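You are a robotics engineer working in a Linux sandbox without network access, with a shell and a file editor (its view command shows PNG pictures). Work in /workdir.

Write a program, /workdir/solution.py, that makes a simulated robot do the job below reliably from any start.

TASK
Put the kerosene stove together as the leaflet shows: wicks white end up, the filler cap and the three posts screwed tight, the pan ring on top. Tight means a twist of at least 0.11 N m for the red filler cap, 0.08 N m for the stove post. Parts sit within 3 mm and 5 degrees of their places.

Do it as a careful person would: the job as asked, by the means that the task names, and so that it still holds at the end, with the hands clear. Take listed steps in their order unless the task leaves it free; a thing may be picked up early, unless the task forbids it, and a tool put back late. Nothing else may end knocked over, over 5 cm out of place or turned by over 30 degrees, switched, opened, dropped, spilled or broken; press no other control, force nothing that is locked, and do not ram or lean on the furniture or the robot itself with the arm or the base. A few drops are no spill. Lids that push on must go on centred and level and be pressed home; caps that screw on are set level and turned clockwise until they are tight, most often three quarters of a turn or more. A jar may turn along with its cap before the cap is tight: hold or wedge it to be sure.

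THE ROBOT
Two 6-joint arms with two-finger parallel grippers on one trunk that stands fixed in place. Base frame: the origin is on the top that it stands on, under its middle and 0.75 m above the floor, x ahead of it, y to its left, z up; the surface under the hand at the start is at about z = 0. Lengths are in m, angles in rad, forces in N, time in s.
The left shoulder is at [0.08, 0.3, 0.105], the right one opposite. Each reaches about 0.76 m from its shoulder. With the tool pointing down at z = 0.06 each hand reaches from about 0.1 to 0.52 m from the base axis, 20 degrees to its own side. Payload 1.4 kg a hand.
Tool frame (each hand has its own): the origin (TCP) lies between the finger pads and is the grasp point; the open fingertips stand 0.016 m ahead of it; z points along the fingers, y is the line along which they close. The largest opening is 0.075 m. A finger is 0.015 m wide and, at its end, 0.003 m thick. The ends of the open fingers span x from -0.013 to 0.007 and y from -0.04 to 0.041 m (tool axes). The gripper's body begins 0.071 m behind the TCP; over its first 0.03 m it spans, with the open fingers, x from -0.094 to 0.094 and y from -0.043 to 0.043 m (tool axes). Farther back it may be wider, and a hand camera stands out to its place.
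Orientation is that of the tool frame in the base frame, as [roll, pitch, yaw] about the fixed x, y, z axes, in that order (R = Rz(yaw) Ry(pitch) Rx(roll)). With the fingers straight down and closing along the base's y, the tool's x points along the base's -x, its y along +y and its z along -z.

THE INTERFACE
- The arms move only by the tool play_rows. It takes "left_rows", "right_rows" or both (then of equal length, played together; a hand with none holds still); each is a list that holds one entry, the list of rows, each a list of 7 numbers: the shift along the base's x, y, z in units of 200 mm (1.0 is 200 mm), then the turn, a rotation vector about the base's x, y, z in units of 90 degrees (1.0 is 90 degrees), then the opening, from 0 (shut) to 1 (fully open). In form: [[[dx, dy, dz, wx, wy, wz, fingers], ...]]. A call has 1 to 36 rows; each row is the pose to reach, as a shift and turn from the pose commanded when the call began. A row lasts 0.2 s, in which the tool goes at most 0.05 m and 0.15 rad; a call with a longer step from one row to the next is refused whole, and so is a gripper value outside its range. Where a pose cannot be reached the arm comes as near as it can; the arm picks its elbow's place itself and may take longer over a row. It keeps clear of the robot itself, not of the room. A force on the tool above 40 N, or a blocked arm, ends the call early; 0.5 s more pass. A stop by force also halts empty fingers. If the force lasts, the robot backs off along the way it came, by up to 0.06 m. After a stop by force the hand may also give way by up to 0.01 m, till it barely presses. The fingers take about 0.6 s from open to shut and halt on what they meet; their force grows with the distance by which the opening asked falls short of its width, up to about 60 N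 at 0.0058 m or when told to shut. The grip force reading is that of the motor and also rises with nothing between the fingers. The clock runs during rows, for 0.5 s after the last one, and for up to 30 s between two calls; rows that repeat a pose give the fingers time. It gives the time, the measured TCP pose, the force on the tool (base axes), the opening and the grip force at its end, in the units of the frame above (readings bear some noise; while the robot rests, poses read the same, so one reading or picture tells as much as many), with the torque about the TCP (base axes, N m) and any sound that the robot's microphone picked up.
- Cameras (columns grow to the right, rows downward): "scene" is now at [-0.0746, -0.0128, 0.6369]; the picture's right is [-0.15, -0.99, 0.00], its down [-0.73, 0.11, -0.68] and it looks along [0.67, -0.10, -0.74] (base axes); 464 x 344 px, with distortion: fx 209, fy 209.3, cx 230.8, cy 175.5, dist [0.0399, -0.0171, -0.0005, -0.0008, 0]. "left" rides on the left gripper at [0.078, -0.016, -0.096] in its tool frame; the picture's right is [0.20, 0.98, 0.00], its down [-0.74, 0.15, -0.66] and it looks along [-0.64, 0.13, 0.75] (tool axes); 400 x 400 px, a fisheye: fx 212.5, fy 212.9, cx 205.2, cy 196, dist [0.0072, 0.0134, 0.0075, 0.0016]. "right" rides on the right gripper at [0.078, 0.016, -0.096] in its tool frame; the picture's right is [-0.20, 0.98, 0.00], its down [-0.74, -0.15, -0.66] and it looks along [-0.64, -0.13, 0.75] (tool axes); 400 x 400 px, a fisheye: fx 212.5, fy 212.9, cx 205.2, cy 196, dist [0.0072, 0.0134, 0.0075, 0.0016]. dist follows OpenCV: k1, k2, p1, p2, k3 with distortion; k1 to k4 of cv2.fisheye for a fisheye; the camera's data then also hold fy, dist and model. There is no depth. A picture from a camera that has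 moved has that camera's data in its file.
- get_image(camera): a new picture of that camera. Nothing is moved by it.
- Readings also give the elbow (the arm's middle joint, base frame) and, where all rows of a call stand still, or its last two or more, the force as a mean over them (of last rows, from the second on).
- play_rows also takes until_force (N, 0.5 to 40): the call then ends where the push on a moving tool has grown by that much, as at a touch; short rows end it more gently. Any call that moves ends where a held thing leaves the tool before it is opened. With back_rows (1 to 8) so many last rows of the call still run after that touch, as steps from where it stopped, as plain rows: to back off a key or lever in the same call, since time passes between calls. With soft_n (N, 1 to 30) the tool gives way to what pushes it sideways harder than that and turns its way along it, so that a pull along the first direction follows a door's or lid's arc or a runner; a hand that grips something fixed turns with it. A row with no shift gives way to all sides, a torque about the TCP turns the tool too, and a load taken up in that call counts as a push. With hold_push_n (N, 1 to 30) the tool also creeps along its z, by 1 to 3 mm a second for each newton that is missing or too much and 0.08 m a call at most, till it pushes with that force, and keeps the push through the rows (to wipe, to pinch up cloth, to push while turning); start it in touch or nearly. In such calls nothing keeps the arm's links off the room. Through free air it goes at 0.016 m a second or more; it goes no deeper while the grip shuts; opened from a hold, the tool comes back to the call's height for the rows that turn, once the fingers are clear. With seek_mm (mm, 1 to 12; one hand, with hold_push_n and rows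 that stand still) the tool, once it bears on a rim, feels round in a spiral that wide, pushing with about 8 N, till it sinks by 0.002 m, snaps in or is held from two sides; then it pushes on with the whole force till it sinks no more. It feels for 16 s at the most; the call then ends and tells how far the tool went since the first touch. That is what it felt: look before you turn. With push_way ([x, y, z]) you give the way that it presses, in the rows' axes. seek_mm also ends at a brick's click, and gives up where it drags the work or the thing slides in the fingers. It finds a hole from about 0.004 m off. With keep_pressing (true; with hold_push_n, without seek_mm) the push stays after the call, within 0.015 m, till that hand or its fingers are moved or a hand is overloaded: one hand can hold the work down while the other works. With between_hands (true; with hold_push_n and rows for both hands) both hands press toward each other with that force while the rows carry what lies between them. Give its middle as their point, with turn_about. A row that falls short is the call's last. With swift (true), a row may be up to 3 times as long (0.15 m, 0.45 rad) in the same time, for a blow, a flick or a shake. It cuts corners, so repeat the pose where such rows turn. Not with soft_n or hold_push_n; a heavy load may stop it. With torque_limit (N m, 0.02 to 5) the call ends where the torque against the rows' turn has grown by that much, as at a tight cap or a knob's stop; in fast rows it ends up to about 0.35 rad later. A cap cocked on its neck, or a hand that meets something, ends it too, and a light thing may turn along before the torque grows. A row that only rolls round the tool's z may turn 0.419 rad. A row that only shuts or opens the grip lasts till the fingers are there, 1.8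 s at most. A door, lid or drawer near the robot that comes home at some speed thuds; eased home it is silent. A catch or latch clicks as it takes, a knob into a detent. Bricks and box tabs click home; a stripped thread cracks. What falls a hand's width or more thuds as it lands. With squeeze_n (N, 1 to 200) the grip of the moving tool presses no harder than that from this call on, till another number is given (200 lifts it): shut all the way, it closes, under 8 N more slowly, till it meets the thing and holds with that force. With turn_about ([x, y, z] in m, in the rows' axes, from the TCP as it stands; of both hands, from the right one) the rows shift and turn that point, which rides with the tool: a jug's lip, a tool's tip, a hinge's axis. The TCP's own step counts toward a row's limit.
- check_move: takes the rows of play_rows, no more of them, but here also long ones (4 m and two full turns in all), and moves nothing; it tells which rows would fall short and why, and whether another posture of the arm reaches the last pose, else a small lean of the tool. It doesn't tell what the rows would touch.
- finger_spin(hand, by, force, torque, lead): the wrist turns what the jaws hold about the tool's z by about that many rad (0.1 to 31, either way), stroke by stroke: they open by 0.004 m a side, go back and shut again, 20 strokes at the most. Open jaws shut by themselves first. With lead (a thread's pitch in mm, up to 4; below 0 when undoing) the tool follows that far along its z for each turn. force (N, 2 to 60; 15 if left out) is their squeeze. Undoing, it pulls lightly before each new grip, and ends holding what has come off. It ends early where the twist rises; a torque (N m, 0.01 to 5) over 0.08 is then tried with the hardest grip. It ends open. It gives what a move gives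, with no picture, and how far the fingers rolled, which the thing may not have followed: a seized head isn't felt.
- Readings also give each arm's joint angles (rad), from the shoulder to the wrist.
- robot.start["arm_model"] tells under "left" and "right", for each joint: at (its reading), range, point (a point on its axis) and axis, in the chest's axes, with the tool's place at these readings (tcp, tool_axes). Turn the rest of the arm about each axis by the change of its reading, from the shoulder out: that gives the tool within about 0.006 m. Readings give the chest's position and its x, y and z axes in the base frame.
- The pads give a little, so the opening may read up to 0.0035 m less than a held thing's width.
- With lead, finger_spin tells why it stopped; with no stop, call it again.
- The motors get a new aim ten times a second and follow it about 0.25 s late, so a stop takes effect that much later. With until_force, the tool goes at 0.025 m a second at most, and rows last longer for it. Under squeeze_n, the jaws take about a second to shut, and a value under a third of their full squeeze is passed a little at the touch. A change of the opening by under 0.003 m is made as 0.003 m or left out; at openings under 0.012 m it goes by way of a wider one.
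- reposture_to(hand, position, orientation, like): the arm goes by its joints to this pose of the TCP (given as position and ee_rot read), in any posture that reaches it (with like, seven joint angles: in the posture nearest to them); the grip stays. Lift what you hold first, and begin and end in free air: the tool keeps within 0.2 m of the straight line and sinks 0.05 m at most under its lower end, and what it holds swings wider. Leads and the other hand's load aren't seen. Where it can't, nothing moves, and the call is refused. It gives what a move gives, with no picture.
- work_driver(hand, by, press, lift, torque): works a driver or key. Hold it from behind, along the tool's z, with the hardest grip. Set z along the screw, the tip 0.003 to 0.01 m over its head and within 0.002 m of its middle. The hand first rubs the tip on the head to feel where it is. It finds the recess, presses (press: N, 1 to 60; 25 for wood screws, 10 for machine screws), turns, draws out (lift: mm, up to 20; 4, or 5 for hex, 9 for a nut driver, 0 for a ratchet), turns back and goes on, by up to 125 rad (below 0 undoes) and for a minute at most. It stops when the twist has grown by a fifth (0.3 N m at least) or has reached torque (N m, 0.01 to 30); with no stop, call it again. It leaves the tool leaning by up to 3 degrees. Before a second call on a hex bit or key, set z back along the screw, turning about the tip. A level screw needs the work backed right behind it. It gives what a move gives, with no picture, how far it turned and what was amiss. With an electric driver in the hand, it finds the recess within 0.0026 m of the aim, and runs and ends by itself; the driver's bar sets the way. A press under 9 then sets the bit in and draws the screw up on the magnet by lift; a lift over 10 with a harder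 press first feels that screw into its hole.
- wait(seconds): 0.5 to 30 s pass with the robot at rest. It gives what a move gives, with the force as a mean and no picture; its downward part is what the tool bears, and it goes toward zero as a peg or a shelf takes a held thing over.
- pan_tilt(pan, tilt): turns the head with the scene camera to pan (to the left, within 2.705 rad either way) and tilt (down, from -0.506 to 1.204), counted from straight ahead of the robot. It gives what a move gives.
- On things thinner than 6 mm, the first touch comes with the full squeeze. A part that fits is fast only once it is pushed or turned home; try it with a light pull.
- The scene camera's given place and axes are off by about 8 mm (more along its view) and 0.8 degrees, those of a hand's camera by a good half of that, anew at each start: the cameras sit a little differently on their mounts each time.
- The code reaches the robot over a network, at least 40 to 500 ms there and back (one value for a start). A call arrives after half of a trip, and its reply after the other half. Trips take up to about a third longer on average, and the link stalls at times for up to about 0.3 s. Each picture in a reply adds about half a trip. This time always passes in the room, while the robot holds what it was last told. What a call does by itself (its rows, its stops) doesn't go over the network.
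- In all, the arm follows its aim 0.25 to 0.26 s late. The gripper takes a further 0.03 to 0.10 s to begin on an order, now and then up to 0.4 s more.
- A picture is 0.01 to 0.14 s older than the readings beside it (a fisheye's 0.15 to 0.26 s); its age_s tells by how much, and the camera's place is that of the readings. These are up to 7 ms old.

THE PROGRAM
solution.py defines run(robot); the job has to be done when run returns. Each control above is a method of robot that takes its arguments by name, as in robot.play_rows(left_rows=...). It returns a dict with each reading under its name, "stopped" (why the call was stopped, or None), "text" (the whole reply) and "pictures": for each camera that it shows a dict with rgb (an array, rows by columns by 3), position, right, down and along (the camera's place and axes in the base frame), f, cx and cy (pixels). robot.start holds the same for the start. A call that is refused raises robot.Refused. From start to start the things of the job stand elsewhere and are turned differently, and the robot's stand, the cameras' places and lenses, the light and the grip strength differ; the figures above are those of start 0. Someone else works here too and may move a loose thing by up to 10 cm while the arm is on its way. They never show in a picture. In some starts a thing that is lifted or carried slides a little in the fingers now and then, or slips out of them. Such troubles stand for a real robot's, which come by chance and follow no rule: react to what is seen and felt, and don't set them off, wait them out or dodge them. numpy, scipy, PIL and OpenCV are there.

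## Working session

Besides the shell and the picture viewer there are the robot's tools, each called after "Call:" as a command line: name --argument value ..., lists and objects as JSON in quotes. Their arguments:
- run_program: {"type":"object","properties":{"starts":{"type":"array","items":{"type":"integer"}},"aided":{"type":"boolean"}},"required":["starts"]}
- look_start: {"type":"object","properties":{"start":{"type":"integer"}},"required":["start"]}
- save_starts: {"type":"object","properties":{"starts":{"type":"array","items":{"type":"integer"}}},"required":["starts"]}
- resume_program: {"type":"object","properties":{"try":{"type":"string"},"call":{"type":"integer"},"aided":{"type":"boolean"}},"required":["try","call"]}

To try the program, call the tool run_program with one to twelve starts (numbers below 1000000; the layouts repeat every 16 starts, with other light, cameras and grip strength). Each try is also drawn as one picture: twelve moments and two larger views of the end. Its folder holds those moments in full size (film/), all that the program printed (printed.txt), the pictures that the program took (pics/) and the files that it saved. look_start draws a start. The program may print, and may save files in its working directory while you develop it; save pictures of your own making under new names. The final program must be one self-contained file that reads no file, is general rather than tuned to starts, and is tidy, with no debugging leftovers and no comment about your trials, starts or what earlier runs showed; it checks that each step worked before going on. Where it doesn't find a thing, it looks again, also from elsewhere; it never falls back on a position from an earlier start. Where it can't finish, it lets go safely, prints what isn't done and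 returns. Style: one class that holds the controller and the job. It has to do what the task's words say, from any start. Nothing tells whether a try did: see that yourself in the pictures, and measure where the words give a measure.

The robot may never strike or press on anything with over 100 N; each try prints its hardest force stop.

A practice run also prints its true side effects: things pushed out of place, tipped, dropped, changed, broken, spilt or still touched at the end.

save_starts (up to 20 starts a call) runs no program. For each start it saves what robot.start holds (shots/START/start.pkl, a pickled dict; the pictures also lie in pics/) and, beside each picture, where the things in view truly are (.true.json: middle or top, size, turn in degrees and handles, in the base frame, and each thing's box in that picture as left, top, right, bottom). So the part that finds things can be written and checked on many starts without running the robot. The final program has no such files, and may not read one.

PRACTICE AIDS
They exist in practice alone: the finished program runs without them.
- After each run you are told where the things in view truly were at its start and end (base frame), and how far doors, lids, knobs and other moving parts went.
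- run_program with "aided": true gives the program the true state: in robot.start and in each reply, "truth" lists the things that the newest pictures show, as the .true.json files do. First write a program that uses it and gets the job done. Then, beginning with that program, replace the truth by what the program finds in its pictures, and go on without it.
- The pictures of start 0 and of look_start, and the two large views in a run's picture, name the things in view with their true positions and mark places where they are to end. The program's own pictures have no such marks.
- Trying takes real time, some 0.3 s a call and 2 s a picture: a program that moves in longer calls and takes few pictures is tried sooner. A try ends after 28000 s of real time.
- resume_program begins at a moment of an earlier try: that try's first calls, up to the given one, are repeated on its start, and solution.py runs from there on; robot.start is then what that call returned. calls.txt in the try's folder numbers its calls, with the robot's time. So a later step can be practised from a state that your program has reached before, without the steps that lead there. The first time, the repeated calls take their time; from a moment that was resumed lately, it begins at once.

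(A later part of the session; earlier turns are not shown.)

```bash
cd /workdir && cat src/h_look.py
```

```text
    # Looking

    def look(self, arm):
        """A picture from a hand's camera, with both hands masked."""
        view = make_view(self.robot.get_image(camera=arm.hand)["pictures"][arm.hand])
        view.pose, view.arm, view.q = eye_pose(arm), arm, arm.q
        for each in self.arms:
            for corners in hand_pieces(each):
                cover(view, corners)
        return view

    def learn_arms(self):
        """Finds the tank, then measures each arm's errors from pictures of it; returns those pictures."""
        self.tank = find_tank(make_view(self.robot.start["pictures"]["scene"]))
        for arm in self.arms:
            now = tool_pose(arm)
            self.glide(arm, pointing(spot(now) + 0.1 * UP, self.bearing(arm, spot(now)), 25 * DEG), 0.7)
        if self.tank is None:
            raise RuntimeError("the tank isn't in sight")
        views = []
        for arm in self.arms:
            arm.opening = FULL_GAP
            for aside, *posture in LOOKOUTS:
                heading = self.bearing(arm, spot(self.tank.pose)) + arm.side * aside * DEG
                self.travel(arm, self.posture(arm, heading, *posture))
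                view = self.look(arm)
                views.append(view)
                if register(view, [self.tank], [], (4 if arm.sightings else 9) * DEG):
                    arm.sightings.append((arm.q, view.pose, view.doubt))
                    calibrate(arm)
            if len(arm.sightings) < 4:
                raise RuntimeError(f"the {arm.hand} camera doesn't make out the tank")
        for view in views:
            view.pose = eye_pose(view.arm, view.q)
        return views

    def add_loose(self, bodies):
        self.loose += bodies
        self.loose += [make_body("rack", raised(body.pose, -RACK_LEVEL)) for body in bodies if body.kind == "wick"]

    def survey(self, views):
        for kind in ("ring", "shield", "wide", "narrow", "spreader", "post", "cap", "wick"):
            self.add_loose(find_parts(kind, sum(step[0] == kind for step in STEPS), views, self.world()))

    def look_round(self, place):
        """Yields more and more pictures of the board, first from where a place is seen best."""
        posts = [(arm, self.posture(arm, arm.side * aside * DEG, *rest)) for arm in self.arms for aside, *rest in SEARCH_POSTS]
        posts.sort(key=lambda post: np.linalg.norm((placed(post[1], np.array([-0.06, 0, 0.1])) - place)[:2]))
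        views = []
        for arm, pose in posts[:14]:
            if not arm.held and self.room(arm, joints_for(arm, pose)[0], hand_balls(arm, FULL_GAP)) > 0.02:
                arm.opening = FULL_GAP
                self.make_way(arm, pose[None])
                self.travel(arm, pose)
                views.append(self.look(arm))
                yield views

    def look_for(self, kind, place):
        """Searches the board for a part that isn't where it was."""
        for views in self.look_round(place):
            found = find_parts(kind, 1, views, self.world()) if len(views) in (2, 4, 7, 11) else []
            if found:
                return self.add_loose(found)

    def watch(self, arm, focus, other_q):
        """Brings the free hand's camera to where it sees a spot from the side, across the other camera's coming view."""
        turns, backs, ups, pitches = grid((AXES[0], 60, 15), (AXES[1], 0.045, 0.03), (AXES[2], 0.06, 0.03), (AXES[3], 15, 10))[:, :4].T
        headings = self.bearing(arm, focus) + turns * DEG
        poses = pointing(focus + polar(-0.12 - backs, headings, 0.08 + ups), headings, (35 + pitches) * DEG)
        poses = np.concatenate([tool_pose(arm)[None], poses])
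        q, margin = joints_for(arm, poses)
        eyes = eye_pose(arm, q)
        sight = focus - spot(eyes)
        local = (sight[:, None] @ poses[:, :3, :3])[:, 0]
        crossing = np.abs(np.cross(unit(sight * [1, 1, 0]), unit((focus - spot(eye_pose(self.other(arm), other_q[0]))) * [1, 1, 0]))[:, 2])
        score = (crossing - 6 * np.linalg.norm(sight, axis=1) + np.minimum(0.5 * unit(-sight)[:, 2], 0.3)
                 - 0.1 * np.maximum(np.abs(np.arctan2(-local[:, 0], local[:, 2]) / DEG - 16) - 9, 0)
                 - 0.1 * np.maximum(np.abs(np.arctan2(local[:, 1], local[:, 2]) / DEG) - 25, 0) - 10 * np.maximum(0.15 - margin, 0))
        score[0] += 0.3
        best = np.argsort(-score)[:150]
        local = self.balls(arm, FULL_GAP)
        score = score[best] - 100 * np.maximum(0.02 - np.min([self.elbow_room(arm, q[best], local, each) for each in other_q], 0), 0)
        round_focus = focus + polar(0.012, np.arange(8) * np.pi / 4, 0.003)
        score -= [2 * hidden(round_focus, eye, self.world()).mean() for eye in spot(eyes[best])]
        if best[score.argmax()] > 0:
            arm.opening = FULL_GAP
            self.travel(arm, poses[best[score.argmax()]])

    def see_stove(self, arm, span=1.5 * DEG):
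        """A picture from a hand whose camera's pose is corrected by the stove's outline."""
        view = self.look(arm)
        world = self.world() + [each.held for each in self.arms if each.held]
        view.sure = register(view, [self.tank] + [body for body in self.fitted if body.kind == "post"], world, span)
        if not view.sure:
            view.pose = eye_pose(arm)
        return view

    def shift_stove(self, pose):
        """Takes the tank, with all that is fitted to it, to stand at a new place and yaw."""
        change = yawed(yaw_of(pose), np.r_[spot(pose)[:2], BOARD_LEVEL]) @ inverse(self.tank.pose)
        for body in [self.tank] + self.fitted:
            body.pose = change @ body.pose

    def follow_stove(self, views):
        """Takes up the stove's creep, as far as corrected pictures show it."""
        poses = [eye_pose(view.arm, view.q) @ inverse(view.pose) @ self.tank.pose for view in views if view.sure]
        self.shift_stove(moved(self.tank.pose, np.sum([move_between(self.tank.pose, pose) for pose in poses + [self.tank.pose]], 0) / (len(poses) + 0.5)))

    def find_stove(self):
        """Finds the stove anew with the scene camera, from behind both hands."""
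        for arm in self.arms:
            self.park(arm)
        views = [self.see_stove(arm) for arm in self.arms]
        if not any(view.sure for view in views):
            tank = find_tank(make_view(self.robot.get_image(camera="scene")["pictures"]["scene"]), yaw_of(self.tank.pose), 45 * DEG)
            if tank is None:
                raise RuntimeError("the tank isn't in sight")
            self.shift_stove(tank.pose)
            views = [self.see_stove(arm, 4 * DEG) for arm in self.arms]
        self.follow_stove(views)

    def grip_spread(self, arm):
        """The covariance of a held part's pose: it slides and swings between the fingers more easily than across them."""
        tool, hold = tool_pose(arm), HOLDS[arm.held.kind]
        lever = spot(arm.held.pose) - placed(tool, PINCH)
        shifts = np.pad(tool[:3, :3].T, ((0, 0), (0, 3))) * [[0.0018], [0.0012], [0.0018]]
        swings = np.c_[np.cross(tool[:3, :3].T, lever), tool[:3, :3].T] * [[0.006 + 0.2 * hold.wall], [0.02], [0.006 + 0.2 * hold.wall]]
        return shifts.T @ shifts + swings.T @ swings

    def find_held(self, arm, before, behind):
        """Measures the hand and its part beside the stove, with both hands' cameras.

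        The part's edges are those that its own hand's camera had before too, and that the other didn't have behind it.
        """
        body = arm.held
        body.pose = tool_pose(arm) @ arm.grip
        own, side = self.see_stove(arm), self.see_stove(self.other(arm))
        if not (own.sure or side.sure):
            raise RuntimeError("the stove isn't where it was")
        arm.bias = own.pose @ inverse(eye_pose(arm)) @ arm.bias
        own.grain = own.grain * (0.35 + 0.65 * shared_edges(own, before))
        side.grain = side.grain * (1 - 0.8 * shared_edges(side, behind))
        body.pose = tool_pose(arm) @ arm.grip
        track(body, [own, side], self.world(), self.grip_spread(arm))
        arm.grip = inverse(tool_pose(arm)) @ body.pose
        return own, side
```

```bash
cd /workdir && cat src/i_hand.py src/j_job.py
```

```text
    # Handling parts

    def ease(self, arm, poses, heights, gap, ignore=None):
        """How well the hand can take each of the poses and come down to it: clear of things and of its joints' limits."""
        q, margin = joints_for(arm, raised(poses[..., None, :, :], np.array(heights)))
        room = np.full(margin.shape, -1.0)
        room[margin > 0] = self.room(arm, q[margin > 0], hand_balls(arm, gap), ignore)
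        room, margin, roll = room.min(-1), margin.min(-1), np.abs(q[..., 5]).max(-1)
        return (np.minimum(room / 0.015, 1) + 2 * np.minimum(room / 0.004 - 1, 0) - 0.1 * roll ** 2
                + np.minimum(margin, 0.3) + 4 * np.minimum(margin - 0.2, 0) + 20 * np.minimum(margin - 0.08, 0))

    def plan(self, arm, body, site):
        """The best way for an arm to take a part and to put it at its site: the grip, and how both are turned."""
        hold = HOLDS[body.kind]
        turns = yawed(np.arange(0, 2 * np.pi - 0.01, SYMMETRY.get(body.kind, 10 * DEG)))
        sites = site @ (turns if body.kind == "ring" else yawed(np.arange(36) * 10 * DEG))
        if body.kind == "ring":
            spots = [(polar(0.058, FINS[0], hold.height), FINS[0] + flip) for flip in (0, np.pi)]
        else:
            spots = [([0, side * hold.wall, hold.height], 0.0) for side in ((-1, 1) if hold.wall else (0,))]
        options = []
        for pitch in hold.pitches:
            for place, heading in spots:
                grip = pointing(place, heading, pitch) @ make_pose(-PINCH)
                taking = self.ease(arm, body.pose @ turns @ grip, (0, 0.04), hold.opening, body)
                putting = self.ease(arm, self.tank.pose @ sites @ grip, (hold.rest, hold.entry + 0.01, hold.over), hold.release, body)
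                sweep = 0
                if hold.turns:
                    turning = self.ease(arm, self.tank.pose @ sites @ grip, (hold.seat, hold.rest), hold.release, body)
                    wide, short = [np.min([np.roll(turning, k) for k in range(-n, n + 1)], 0) for n in (6, 3)]
                    putting, sweep = np.minimum(putting, np.maximum(wide, short - 0.8)), (wide > short - 0.8) * 60 + 60
                best = putting.argmax()
                score = min(taking.max(), putting[best]) + 0.2 * (taking.max() + putting[best]) + min(2 * arm.side * spot(body.pose)[1], 0.2)
                options.append(Data(score=score, arm=arm, body=body, grip=grip, turn=turns[taking.argmax()], site=sites[best],
                                    sweep=np.broadcast_to(sweep, len(sites))[best] * DEG))
        return max(options, key=lambda option: option.score)

    def pick(self, plan):
        """Takes a loose part and lifts it."""
        arm, body, hold = plan.arm, plan.body, HOLDS[plan.body.kind]
        body.pose = body.pose @ plan.turn
        arm.opening = hold.opening
        self.make_way(arm, (body.pose @ plan.grip)[None])
        self.travel(arm, raised(body.pose @ plan.grip, 0.04))
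        view = self.look(arm)
        track(body, [view], self.world(), spread(0.0018, 0.001, rise=0.0005, yaw=0.03 * (body.kind in SYMMETRY)))
        self.loose = [other for other in self.loose if other is not body]
        if certainty(body, [view], self.world()) < 0.3:
            raise RuntimeError(f"the {hold.name} isn't where it was")
        plan.origin, goal = body.pose, body.pose @ plan.grip
        self.glide(arm, raised(goal, 0.002), 0.5)
        self.settle(arm, goal, PINCH, 0.0018)
        self.set_fingers(arm, 0.0, squeeze_n=hold.squeeze)
        if not self.grips(arm, body):
            self.let_go(arm, hold.opening)
            raise RuntimeError(f"the {arm.hand} hand missed the {hold.name}")
        slip = move_between(inverse(plan.grip), inverse(tool_pose(arm)) @ body.pose)
        arm.held, arm.grip = body, moved(inverse(plan.grip), slip * [1, 0, 1, 0, 1, 0])
        self.glide(arm, raised(tool_pose(arm), 0.045), 0.6)

    def goal(self, arm, site, level):
        """The tool's pose that brings the held part's foot to a level over its site."""
        return self.tank.pose @ raised(site, level) @ inverse(arm.grip)

    def dip(self, arm, q, depth):
        """The joint angles that lower the part by the shoulder alone, which keeps it in line better than all joints do."""
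        pose, pivots, axes = true_chain(arm, q)
        return q - AXES[1] * depth / jacobian(spot(pose @ arm.grip), pivots, axes)[2, 1]

    def line_up(self, arm, site, backdrops):
        """Brings the held part to where a dip takes it into its guide."""
        hold = HOLDS[arm.held.kind]
        for _ in range(4):
            self.find_held(arm, *backdrops)
            height = np.clip(within(self.tank.pose, spot(arm.held.pose))[2] - hold.entry, 0.005, 0.011)
            goal = tool_pose(arm, self.dip(arm, joints_for(arm, self.goal(arm, site, hold.entry), arm.q)[0], -height))
            miss = np.linalg.norm(move_between(arm.held.pose, goal @ arm.grip) * [1, 1, 0.5, 0.05, 0.05, 0.02])
            if miss > 0.006:
                self.glide(arm, goal, 0.3)
            self.settle(arm, goal, spot(arm.grip), hold.play, 0.09 * (arm.held.kind == "ring"))
            if miss < 0.002 + hold.play:
                return

    def put(self, plan):
        """Brings the held part to its site and lowers it onto its guide."""
        arm, body, site, hold = plan.arm, plan.body, plan.site, HOLDS[plan.body.kind]
        stops = joints_for(arm, np.array([self.goal(arm, site, level) for level in (hold.entry, hold.over)]))[0]
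        self.watch(self.other(arm), placed(self.tank.pose, spot(site) + hold.entry * UP), stops)
        behind = self.look(self.other(arm))
        self.travel(arm, self.goal(arm, site, hold.over))
        body.pose = tool_pose(arm) @ arm.grip
        before = self.see_stove(arm)
        if not (before.sure or self.see_stove(self.other(arm)).sure):
            raise RuntimeError("the stove isn't where it was")
        if hold.over > hold.entry + 0.04:
            before.pose = eye_pose(arm)
            track(body, [before], self.world(), self.grip_spread(arm))
            arm.grip = inverse(tool_pose(arm)) @ body.pose
        for attempt in range(4):
            aside = moved(site, np.r_[polar(0.0008 * (attempt > 1), 2.1 * attempt), 0, 0, 0])
            self.glide(arm, self.goal(arm, aside, hold.entry + 0.011), 0.5)
            self.line_up(arm, aside, (before, behind))
            height = within(self.tank.pose, spot(tool_pose(arm) @ arm.grip))[2] - hold.entry
            self.follow(arm, np.array([arm.q, self.dip(arm, arm.q, height + 0.006)]), 0.15, free=False)
            self.glide(arm, self.goal(arm, aside, hold.rest - 0.003), 0.3, free=False)
            self.find_held(arm, before, behind)
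            miss = move_between(raised(site, hold.entry), inverse(self.tank.pose) @ body.pose)
            if miss[2] < -0.4 * min(hold.entry - hold.rest, 0.015) and np.hypot(*miss[:2]) < 0.004:
                return
        raise RuntimeError(f"the {hold.name} won't go on")

    def let_go(self, arm, opening):
        arm.held = None
        self.set_fingers(arm, opening)
        self.glide(arm, raised(tool_pose(arm), 0.04), 0.6)
        arm.bias = np.eye(4)

    def set_down(self, plan):
        """Puts the held part back where it was taken from."""
        arm, goal = plan.arm, plan.origin @ inverse(plan.arm.grip)
        arm.bias = np.eye(4)
        self.travel(arm, raised(goal, 0.04))
        self.glide(arm, raised(goal, 0.002), 0.4)
        plan.body.pose = plan.origin
        self.loose.append(plan.body)
        self.let_go(arm, HOLDS[plan.body.kind].opening)

    def stroke(self, plan, end, level, pace, **options):
        """Swings the hand round a screwed part's axis, to an angle from the middle of its sweep; tells how far it went."""
        def angle():
            return yaw_of(inverse(self.tank.pose @ plan.site) @ tool_pose(plan.arm) @ plan.arm.grip)

        start = angle()
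        goals = self.goal(plan.arm, plan.site @ yawed(np.linspace(start, end, 16)), level)
        return self.trace(plan.arm, goals, pace, free=False, **options), start - angle()

    def screw(self, plan):
        """Runs a part down its thread with a light grip that would slip, then twists it until it twice resists firmly."""
        arm, hold, half = plan.arm, HOLDS[plan.body.kind], plan.sweep / 2
        self.park(self.other(arm))
        length, turned, stops = hold.turns * 2 * np.pi, 0.0, 0
        while turned < length + 3 * np.pi:
            level = np.interp(turned + half, [0, length], [hold.rest, hold.seat])
            if turned + plan.sweep < length - 10 * DEG:
                arm.opening = 0.0
                turned += max(self.stroke(plan, -half, level, 2.4, swift=True, squeeze_n=15)[1], 0.1)
            else:
                self.set_fingers(arm, 0.0, squeeze_n=35)
                free, angle = self.stroke(plan, -half, level, 0.7, torque_limit=TIGHT)
                turned, stops = turned + max(angle, 0.1), 0 if free else stops + 1
                if stops == 2:
                    return
            arm.opening = hold.release
            self.stroke(plan, half, level, 3.2, swift=True)
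        self.set_fingers(arm, 0.0, squeeze_n=6)
        raise RuntimeError(f"the {hold.name} doesn't get tight")

    # The job

    def check_seat(self, plan):
        """Looks at a part that has been let go: counts it as fitted if it sits in its place, or else as loose."""
        body, hold = plan.body, HOLDS[plan.body.kind]
        seat = body.pose = self.tank.pose @ raised(plan.site, hold.seat)
        views = [self.see_stove(arm) for arm in self.arms]
        track(body, views, self.world(), spread(0.0012, 0.012, rise=0.003, yaw=0.2 * (body.kind == "post")))
        miss = move_between(seat, body.pose)
        if certainty(body, views, self.world()) < 0.2:
            raise RuntimeError(f"the {hold.name} isn't in its place")
        if not hold.turns and (miss[2] > 0.0035 or np.hypot(*miss[:2]) > 0.004 or np.hypot(*miss[3:5]) > 4 * DEG):
            self.loose.append(body)
            raise RuntimeError(f"the {hold.name} sits askew")
        body.pose = seat @ yawed(miss[5])
        self.fitted.append(body)
        self.follow_stove(views)

    def choose(self, kind, site):
        """The best plan for the next part of a kind, after a search for any such part that has gone missing."""
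        def known(bodies):
            return [body for body in bodies if body.kind == kind]

        if len(known(self.world())) < sum(step[0] == kind for step in STEPS):
            self.look_for(kind, self.last_seen)
        if not known(self.loose):
            raise RuntimeError(f"no {HOLDS[kind].name} is to be found")
        return max((self.plan(arm, body, site) for arm in self.arms for body in known(self.loose)), key=lambda plan: plan.score)

    def back_off(self, plan):
        """Gets clear after a mishap and makes sure of where the stove is."""
        arm = plan.arm
        self.last_seen = spot(tool_pose(arm))
        if not arm.held:
            self.set_fingers(arm, max(arm.opening, HOLDS[plan.body.kind].release))
        if self.last_seen[2] < 0.24:
            self.glide(arm, raised(tool_pose(arm), 0.035))
        arm.bias = np.eye(4)
        self.find_stove()

    def mount(self, kind, site):
        """Fetches a part of a kind and fits it at its site, with a few tries."""
        hold, plan = HOLDS[kind], None
        for attempt in range(6):
            try:
                if attempt:
                    self.back_off(plan)
                if attempt in (2, 4) and plan.arm.held:
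                    self.set_down(plan)
                if not (plan and plan.arm.held):
                    plan = self.choose(kind, site)
                    self.pick(plan)
                self.put(plan)
                if hold.turns:
                    self.screw(plan)
                self.let_go(plan.arm, hold.release)
                return self.check_seat(plan)
            except RuntimeError as trouble:
                print(f"{trouble}; trying again")
                if plan is None or "to be found" in str(trouble):
                    raise
        if plan.arm.held:
            self.back_off(plan)
            self.set_down(plan)
        raise RuntimeError(f"the {hold.name} can't be fitted")

    def build(self):
        """Does the leaflet's steps in their order, and says which are left if one of them fails."""
        try:
            self.survey(self.learn_arms())
            for kind, place in STEPS:
                self.mount(kind, make_pose(place * [1, 1, 0]))
        except (RuntimeError, self.robot.Refused) as trouble:
            print(f"Stopped: {trouble}. Not fitted:", ", ".join(HOLDS[kind].name for kind, _ in STEPS[len(self.fitted):]))
        else:
            print("The stove is assembled.")
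        for arm in self.arms if self.tank else ():
            try:
                self.park(arm)
            except (RuntimeError, self.robot.Refused) as trouble:
                print(trouble)


def run(robot):
    StoveBuilder(robot).build()
```

```bash
cd /workdir && cat src/a_geom.py src/b_shapes.py src/d_arm.py
```

```text
"""Assembles the kerosene stove in the leaflet's order, guided by outlines matched in the cameras' pictures."""
from types import SimpleNamespace as Data

import cv2
import numpy as np
from scipy.linalg import block_diag
from scipy.optimize import least_squares
from scipy.spatial.distance import cdist
from scipy.spatial.transform import Rotation

DEG = np.pi / 180
UP = np.array([0.0, 0.0, 1.0])
AXES = np.eye(6)


# Poses are 4 x 4 matrices. A move is a shift followed by a rotation vector, both in the base's axes.

def unit(v):
    return v / (np.linalg.norm(v, axis=-1, keepdims=True) + 1e-12)


def polar(radius, angle, z=0.0):
    return np.stack(np.broadcast_arrays(radius * np.cos(angle), radius * np.sin(angle), z), -1)


def turn(rotvec):
    rotvec = np.array(rotvec, float)
    return Rotation.from_rotvec(rotvec.reshape(-1, 3)).as_matrix().reshape(rotvec.shape + (3,))


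def make_pose(place=(0, 0, 0), rot=np.eye(3)):
    pose = np.zeros(np.broadcast_shapes(np.shape(place)[:-1], np.shape(rot)[:-2]) + (4, 4))
    pose[..., :3, :3], pose[..., :3, 3], pose[..., 3, 3] = rot, place, 1
    return pose


def yawed(angle, place=(0, 0, 0)):
    return make_pose(place, turn(np.multiply.outer(angle, UP)))


def pointing(place, heading, pitch):
    """The tool's pose with the fingers pointing down and leaning by the pitch toward the heading."""
    return yawed(heading, place) @ make_pose(rot=turn(np.multiply.outer(np.pi - np.asarray(pitch), [0, 1, 0])))


def spot(pose):
    return pose[..., :3, 3]


def yaw_of(pose):
    return np.arctan2(pose[..., 1, 0], pose[..., 0, 0])


def inverse(pose):
    return np.linalg.inv(pose)


def placed(pose, points):
    return points @ np.swapaxes(pose[..., :3, :3], -1, -2) + (spot(pose) if pose.ndim == 2 else spot(pose)[..., None, :])


def within(pose, points):
    return (points - spot(pose)) @ pose[:3, :3]


def moved(pose, move):
    move = np.asarray(move, float)
    return make_pose(spot(pose) + move[..., :3], turn(move[..., 3:]) @ pose[..., :3, :3])


def raised(pose, height):
    return moved(pose, np.multiply.outer(height, AXES[2]))


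def move_between(start, end):
    rot = end[..., :3, :3] @ np.swapaxes(start[..., :3, :3], -1, -2)
    rotvec = Rotation.from_matrix(rot.reshape(-1, 3, 3)).as_rotvec().reshape(rot.shape[:-1])
    return np.concatenate([spot(end) - spot(start), rotvec], -1)


def grid(*axes):
    """All sums of steps along the given axes; each is (a move, half range, step)."""
    moves = np.zeros((1, 6))
    for way, span, step in axes:
        n = int(round(span / step))
        moves = (moves[:, None] + np.outer(np.arange(-n, n + 1) * step, way)).reshape(-1, 6)
    return moves


# Pictures

def camera_pose(picture):
    axes = np.array([picture["right"], picture["down"], picture["along"]], float).T
    return make_pose(picture["position"], Rotation.from_matrix(axes).as_matrix())


def make_view(picture):
    """A picture with its camera's pose, and the edge maps used to match outlines."""
    rgb = np.asarray(picture["rgb"], np.float32)
    view = Data(pose=camera_pose(picture), rgb=rgb, smooth=cv2.GaussianBlur(rgb, (0, 0), 0.6),
                focal=np.array([picture["f"], picture["fy"]]), centre=np.array([picture["cx"], picture["cy"]]),
                dist=np.array(picture["dist"]), fisheye=picture["model"] == "fisheye")
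    soft = np.sqrt(cv2.GaussianBlur(rgb, (0, 0), 0.8) + 8) * 20
    gx, gy = cv2.Sobel(soft, cv2.CV_32F, 1, 0) / 8, cv2.Sobel(soft, cv2.CV_32F, 0, 1) / 8
    xx, yy, xy = (gx * gx).sum(2), (gy * gy).sum(2), (gx * gy).sum(2)
    view.grain = np.dstack([xx - yy, 2 * xy]) / (xx + yy + 40)[..., None]
    view.free = np.zeros(rgb.shape[:2], np.uint8)
    view.free[3:-3, 3:-3] = 1
    if view.fisheye:
        v, u = np.indices(view.free.shape)
        view.free[np.hypot(u - view.centre[0], v - view.centre[1]) > 1.07 * view.focal[0]] = 0
    return view


def to_pixels(view, local):
    k = view.dist
    if view.fisheye:
        r = np.hypot(local[..., 0], local[..., 1]) + 1e-12
        t = np.minimum(np.arctan2(r, local[..., 2]), 1.7)
        s = t * t
        flat = local[..., :2] * (t * (1 + s * (k[0] + s * (k[1] + s * (k[2] + s * k[3])))) / r)[..., None]
    else:
        depth = np.maximum(local[..., 2], 0.45 * np.hypot(local[..., 0], local[..., 1]) + 1e-6)
        x, y = local[..., 0] / depth, local[..., 1] / depth
        s = x * x + y * y
        g = 1 + s * (k[0] + s * (k[1] + s * k[4]))
        flat = np.stack([x * g + 2 * k[2] * x * y + k[3] * (s + 2 * x * x),
                         y * g + k[2] * (s + 2 * y * y) + 2 * k[3] * x * y], -1)
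    return flat * view.focal + view.centre


def project(view, points):
    return to_pixels(view, within(view.pose, points))


def sample(image, pixels, how=cv2.INTER_LINEAR):
    flat = np.asarray(pixels, np.float32).reshape(-1, 2)
    padded = np.vstack([flat, np.zeros((1024 - len(flat) % 1024, 2), np.float32)]).reshape(-1, 1024, 2)
    values = cv2.remap(image, padded, None, how).reshape((-1,) + image.shape[2:])
    return values[:len(flat)].reshape(np.shape(pixels)[:-1] + image.shape[2:])


def in_sight(view, points):
    return sample(view.free, project(view, points), cv2.INTER_NEAREST) > 0


def cover(view, corners):
    """Marks what a convex piece of the robot hides in a picture."""
    local = within(view.pose, corners)
    local = local[unit(local)[:, 2] > 0.2]
    if len(local) > 2:
        cv2.fillConvexPoly(view.free, cv2.convexHull(np.round(to_pixels(view, local)).astype(np.int32)), 0)


# The parts. Each frame has its origin under the middle of the part and its z along the part's axis.

def drum(z0, z1, r0, r1=None, bore=(0, 0), at=(0, 0), edges="bts", solid=True):
    """An upright cone or tube; edges names those that show: bottom, top, sides, inner top (i), inner bottom (j)."""
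    return Data(x=at[0], y=at[1], z0=z0, z1=z1, r0=r0, r1=r1 or r0, bore0=bore[0], bore1=bore[1], edges=edges, solid=solid)


def shape(drums, lines=()):
    solids = [[d.x, d.y, d.z0, d.z1, min(d.r0, d.r1), max(d.bore0, d.bore1) or -1] for d in drums if d.solid]
    return Data(drums=drums, lines=lines, solids=np.array(solids).T,
                height=max(d.z1 for d in drums), radius=max(d.r0 for d in drums))


def fin_lines(angle):
    corners = [(0.045, 0.022), (0.104, 0.022), (0.104, 0.003)]
    side = polar(0.002, angle + np.pi / 2)
    return [(polar(a[0], angle, a[1]) + s * side, polar(b[0], angle, b[1]) + s * side)
            for a, b in zip(corners, corners[1:]) for s in (-1, 1)]


WICK_HOLES = polar(0.0365, np.arange(6) * 60 * DEG, 0.100)
STUDS = polar(0.090, np.arange(3) * 120 * DEG, 0.0636)
NECK = polar(0.097, np.pi, 0.072)
LEVER = -50 * DEG
FINS = np.array([60, 180, 300]) * DEG
HEXAGON = polar(0.00866, np.arange(7) * 60 * DEG)
SHAPES = {
    "tank": shape([drum(0, 0.056, 0.1183, edges="ts"), drum(0.056, 0.061, 0.085, edges=""),
                   drum(0.061, 0.097, 0.043, edges=""), drum(0.097, 0.100, 0.068, edges="t"),
                   drum(0.100, 0.107, 0.058, 0.056, bore=(0.0504, 0.0527), edges="btij"),
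                   drum(0.100, 0.109, 0.0245, 0.0215, edges="bt"),
                   drum(0.060, 0.072, 0.0116, bore=(0.0086, 0.0086), at=NECK, edges="tis")]
                  + [drum(0.099, 0.100, 0.0056, at=p, edges="t", solid=False) for p in WICK_HOLES]
                  + [drum(0.060, 0.0636, 0.010, at=p, edges="t") for p in STUDS]
                  + [drum(0.0636, 0.0765, 0.003, at=p, edges="ts") for p in STUDS]
                  + [drum(0.074, 0.088, 0.007, at=polar(r, LEVER), edges="") for r in (0.08, 0.093, 0.106, 0.118)]),
    "cap": shape([drum(0, 0.016, 0.015, 0.0147)]),
    "wick": shape([drum(0, 0.052, 0.0047, edges="bs"), drum(0.052, 0.060, 0.0042, edges="ts")]),
    "narrow": shape([drum(0, 0.085, 0.0265, edges="s", solid=False), drum(0, 0.0845, 0.0274, bore=(0.0253, 0.0253), edges="bti")]),
    "wide": shape([drum(0, 0.085, 0.048, edges="s", solid=False), drum(0, 0.0846, 0.0489, bore=(0.047, 0.047), edges="bti")]),
    "shield": shape([drum(0, 0.094, 0.0618, bore=(0.0592, 0.0592), edges="btsi")]),
    "spreader": shape([drum(0, 0.008, 0.024, edges=""), drum(0.008, 0.010, 0.0308, edges="t"),
                       drum(0.013, 0.025, 0.0068)]),
    "post": shape([drum(0, 0.140, 0.0075, edges=""), drum(0.140, 0.152, 0.0035, edges="s")],
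                  [(corner, corner + 0.14 * UP) for corner in HEXAGON[:6]]
                  + [(a + z * UP, b + z * UP) for a, b in zip(HEXAGON, HEXAGON[1:]) for z in (0, 0.14)]),
    "ring": shape([drum(0, 0.003, 0.1043, bore=(0.0747, 0.0747), edges="ti")]
                  + [drum(0, 0.003, 0.0042, at=p, edges="t", solid=False) for p in STUDS],
                  [line for angle in FINS for line in fin_lines(angle)]),
    "rack": shape([drum(0, 0.049, 0.022, edges="")]),
}


def make_body(kind, pose):
    return Data(kind=kind, shape=SHAPES[kind], pose=pose)


def distance_to(bodies, points):
    """How far each point is from the nearest of the bodies; only distances under some 6 cm are exact."""
    least = np.full(len(points), 1.0)
    for body in bodies:
        local = within(body.pose, points)
        near = (np.hypot(local[:, 0], local[:, 1]) < body.shape.radius + 0.08) & (local[:, 2] < body.shape.height + 0.08)
        x, y, z0, z1, outer, bore = body.shape.solids[:, :, None]
        r, z = np.hypot(local[near, 0] - x, local[near, 1] - y), local[near, 2]
        a, b = np.maximum(r - outer, bore - r), np.maximum(z - z1, z0 - z)
        gap = np.hypot(np.maximum(a, 0), np.maximum(b, 0)) + np.minimum(np.maximum(a, b), 0)
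        least[near] = np.minimum(least[near], gap.min(0))
    return least


def skin(kind):
    """Points on a part's surface, each with a radius of nothing."""
    points = [polar(d.r0, np.linspace(0, 2 * np.pi, int(4 + d.r0 * 300), endpoint=False), z) for d in SHAPES[kind].drums
              if d.solid for z in np.linspace(d.z0, d.z1, int(2 + (d.z1 - d.z0) / 0.04))]
    return np.pad(np.vstack(points), ((0, 0), (0, 1)))


# The arms. Joint angles are always as read; true_chain() tells where they really put the arm.

FULL_GAP = 0.075
FRICTION = np.array([0.007, 0.020, 0.016, 0.015, 0.016, 0.017])
STICTION = np.array([0.010, 0.016, 0.016, 0.013, 0.008, 0.007])
KICK_SCATTER = np.array([0.004, 0.002, 0.002, 0.0015, 0.001, 0.001])
# An arm's errors: the joints' offsets, their sag for each metre of lever, the camera's seat and the base's seat.
USUAL_ERRORS = np.array([[0] * 6, [0, 0.03, 0, 0.15, 0.1, 0], [0] * 6, [0] * 6])
ERROR_SPREAD = np.array([[0.04, 0.06, 0.08, 0.08, 0.05, 0.05], [0, 0.05, 0.05, 0.1, 0.1, 0],
                         [0.004] * 3 + [0.009] * 3, [0.02, 0.02, 0.01, 0.008, 0.008, 0]])
# A finger's cross-sections in the tool frame: z, x of the front and back edges, y of the inner and outer faces.
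FINGER = np.array([[0.016, 0.004, -0.007, 0, 0.003], [0.008, 0.004, -0.014, 0, 0.004], [0, 0.004, -0.022, 0, 0.0055],
                   [-0.011, 0.004, -0.033, 0, 0.008], [-0.022, 0.004, -0.045, 0.001, 0.012],
                   [-0.035, 0.004, -0.06, 0.002, 0.018], [-0.048, 0.004, -0.07, 0.003, 0.025],
                   [-0.06, 0.004, -0.075, 0.004, 0.028]])
# The rest of the left hand as balls (x, y, z, radius); the right one is its mirror image.
PALM = np.array([[x, y, -0.076, 0.018] for x in (-0.01, -0.04, -0.068) for y in (-0.03, 0, 0.03)]
                + [[-0.045, 0, z, 0.033] for z in (-0.105, -0.135, -0.17)]
                + [[x, -0.01, -0.122, 0.013] for x in (0, 0.025, 0.05)] + [[0.083, -0.016, -0.11, 0.021]])
TRUNK = np.array([[0.005, 0, 0.06], [-0.09, 0, 0.3]])


def read_pose(reply, hand):
    return make_pose(reply[hand + "_position"], Rotation.from_euler("xyz", reply[hand + "_ee_rot"]).as_matrix())


def make_arm(start, hand):
    model = {key: np.array(value, float) for key, value in start["arm_model"][hand].items()}
    chest = make_pose(start["chest position"], np.array(start["chest axes"]).T)
    used = np.linalg.norm(model["axis"], axis=1) > 0.5
    arm = Data(hand=hand, side=1 if hand == "left" else -1, rest=model["at"][used], limits=model["range"][used].T,
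               pivots=placed(chest, model["point"][used]), axes=unit(model["axis"][used]) @ chest[:3, :3].T,
               tool=chest @ make_pose(model["tcp"], Rotation.from_matrix(model["tool_axes"].T).as_matrix()),
               mount=inverse(read_pose(start, hand)) @ camera_pose(start["pictures"][hand]),
               errors=USUAL_ERRORS, sightings=[], bias=np.eye(4), caution=0.0, droop=np.zeros(6),
               stiction=np.array([STICTION] * 2), gap=start[hand + "_finger_gap"], held=None, grip=None)
    screws = np.zeros((6, 4, 4))
    screws[:, :3, :3] = np.cross(np.eye(3), arm.axes[:, None])
    screws[:, :3, 3] = np.cross(arm.pivots, arm.axes)
    arm.screws = screws
    arm.q = arm.aim = joints_for(arm, read_pose(start, hand), arm.rest, as_read=True)[0]
    arm.opening = arm.ordered = min(arm.gap, FULL_GAP)
    return arm


def chain(arm, q):
    """The tool's pose, the joints' pivots and the joints' axes for any stack of joint angles."""
    angle = (q - arm.rest)[..., None, None]
    steps = np.eye(4) + np.sin(angle) * arm.screws + (1 - np.cos(angle)) * (arm.screws @ arm.screws)
    for j in range(1, 6):
        steps[..., j, :, :] = steps[..., j - 1, :, :] @ steps[..., j, :, :]
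    rots = steps[..., :3, :3]
    return steps[..., 5, :, :] @ arm.tool, (rots @ arm.pivots[..., None])[..., 0] + spot(steps), (rots @ arm.axes[..., None])[..., 0]


def true_chain(arm, q):
    pose, pivots, axes = chain(arm, q)
    weight = 0.4 * spot(pose) + 0.6 * pivots[..., 5, :]
    pose, pivots, axes = chain(arm, q + arm.errors[0] - arm.errors[1] * np.cross(axes, weight[..., None, :] - pivots)[..., 2])
    base = arm.bias @ moved(make_pose(arm.pivots[0]), arm.errors[3]) @ make_pose(-arm.pivots[0])
    return base @ pose, placed(base, pivots), axes @ base[:3, :3].T


def tool_pose(arm, q=None):
    return true_chain(arm, arm.q if q is None else q)[0]


def eye_pose(arm, q=None):
    return tool_pose(arm, q) @ moved(arm.mount, arm.errors[2])


def jacobian(point, pivots, axes):
    return np.swapaxes(np.concatenate([np.cross(axes, point[..., None, :] - pivots), axes], -1), -1, -2)


def joints_for(arm, poses, seed=None, as_read=False):
    """The joint angles for a stack of tool poses, and how far they stay from the joints' limits (negative: out of reach)."""
    q = np.broadcast_to(arm.rest if seed is None else seed, poses.shape[:-2] + (6,)).copy()
    if seed is None:
        wrist = placed(poses, np.array([[-0.045, 0, -0.17]]))[..., 0, :] - arm.pivots[0]
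        q[..., 0] = np.arctan2(wrist[..., 1], wrist[..., 0]) * arm.axes[0, 2]
    for _ in range(25):
        now, pivots, axes = (chain if as_read else true_chain)(arm, q)
        miss, slope = move_between(now, poses), jacobian(spot(now), pivots, axes)
        if np.abs(miss).max() < 1e-5:
            break
        back = np.swapaxes(slope, -1, -2)
        step = (back @ np.linalg.solve(slope @ back + 1e-4 * AXES, miss[..., None]))[..., 0]
        q += step / np.maximum(1, np.abs(step).max(-1, keepdims=True) / 0.4)
    margin = np.minimum(q - arm.limits[0], arm.limits[1] - q).min(-1)
    return q, np.where(np.abs(miss).max(-1) < 5e-4, margin, -1.0)


def effort(arm, path):
    """The size of each step along a path of joint angles; 2 is the most that one row may take."""
    steps = move_between(chain(arm, path[:-1])[0], chain(arm, path[1:])[0])
    return np.maximum(np.linalg.norm(steps[:, :3], axis=1) / 0.025, np.linalg.norm(steps[:, 3:], axis=1) / 0.075)


def finger_points(gap, side):
    """Balls (x, y, z, radius) that stand for one finger, in the tool frame."""
    return np.array([[x, side * (gap / 2 + (inner + outer) / 2), z, (outer - inner) / 2]
                     for z, front, back, inner, outer in FINGER for half in [min(outer - inner, front - back) / 2]
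                     for x in np.linspace(front - half, back + half, int(2 + (front - back) / 0.018))])


def hand_balls(arm, gap):
    return np.vstack([finger_points(gap, -1), finger_points(gap, 1), PALM * [1, arm.side, 1, 1]])


def arm_balls(arm, q, local):
    """The middles and radii of the given balls that ride on the tool, and of balls along the forearm and wrist."""
    pose, pivots, _ = true_chain(arm, q)
    forearm = [pivots[..., 2, :] + share * (pivots[..., 3, :] - pivots[..., 2, :]) for share in (0, 0.33, 0.67, 1)]
    links = np.stack(forearm + [pivots[..., 4, :]], -2)
    return np.concatenate([placed(pose, local[:, :3]), links], -2), np.r_[local[:, 3], [0.05] * 5]


def self_room(arm, q):
    """How far the hand and its camera are from where the robot stops them for fear of its upper arm or its trunk."""
    pose, pivots, _ = chain(arm, q)
    points, gaps = placed(pose, np.array([[0.083, -0.016 * arm.side, -0.11], [-0.045, 0, -0.064]])), []
    for foot, top, radii in ((pivots[..., 1:2, :], pivots[..., 2:3, :], [0.065, 0.128]), (*TRUNK, [0.05, 0.09])):
        share = np.clip(((points - foot) * (top - foot)).sum(-1) / ((top - foot) ** 2).sum(-1), 0, 1)
        gaps.append(np.linalg.norm(points - foot - share[..., None] * (top - foot), axis=-1) - radii)
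    return np.minimum(*gaps).min(-1)


def hand_pieces(arm):
    """The corners of convex pieces that enclose the hand, in the base frame."""
    pose, margin = tool_pose(arm), 0.002
    for side in (-1, 1):
        corners = np.array([[[x, side * (arm.gap / 2 + y), z + margin] for x in (front + margin, back - margin)
                             for y in (inner - margin, outer + margin)] for z, front, back, inner, outer in FINGER])
        for a, b in zip(corners, corners[1:]):
            yield placed(pose, np.vstack([a, b]))
    ball = unit(grid(*[(axis, 1, 1) for axis in AXES[:3]])[:, :3])
    for middle, radius in zip(*arm_balls(arm, arm.q, PALM[:-4] * [1, arm.side, 1, 1])):
        yield middle + 1.25 * radius * ball
```

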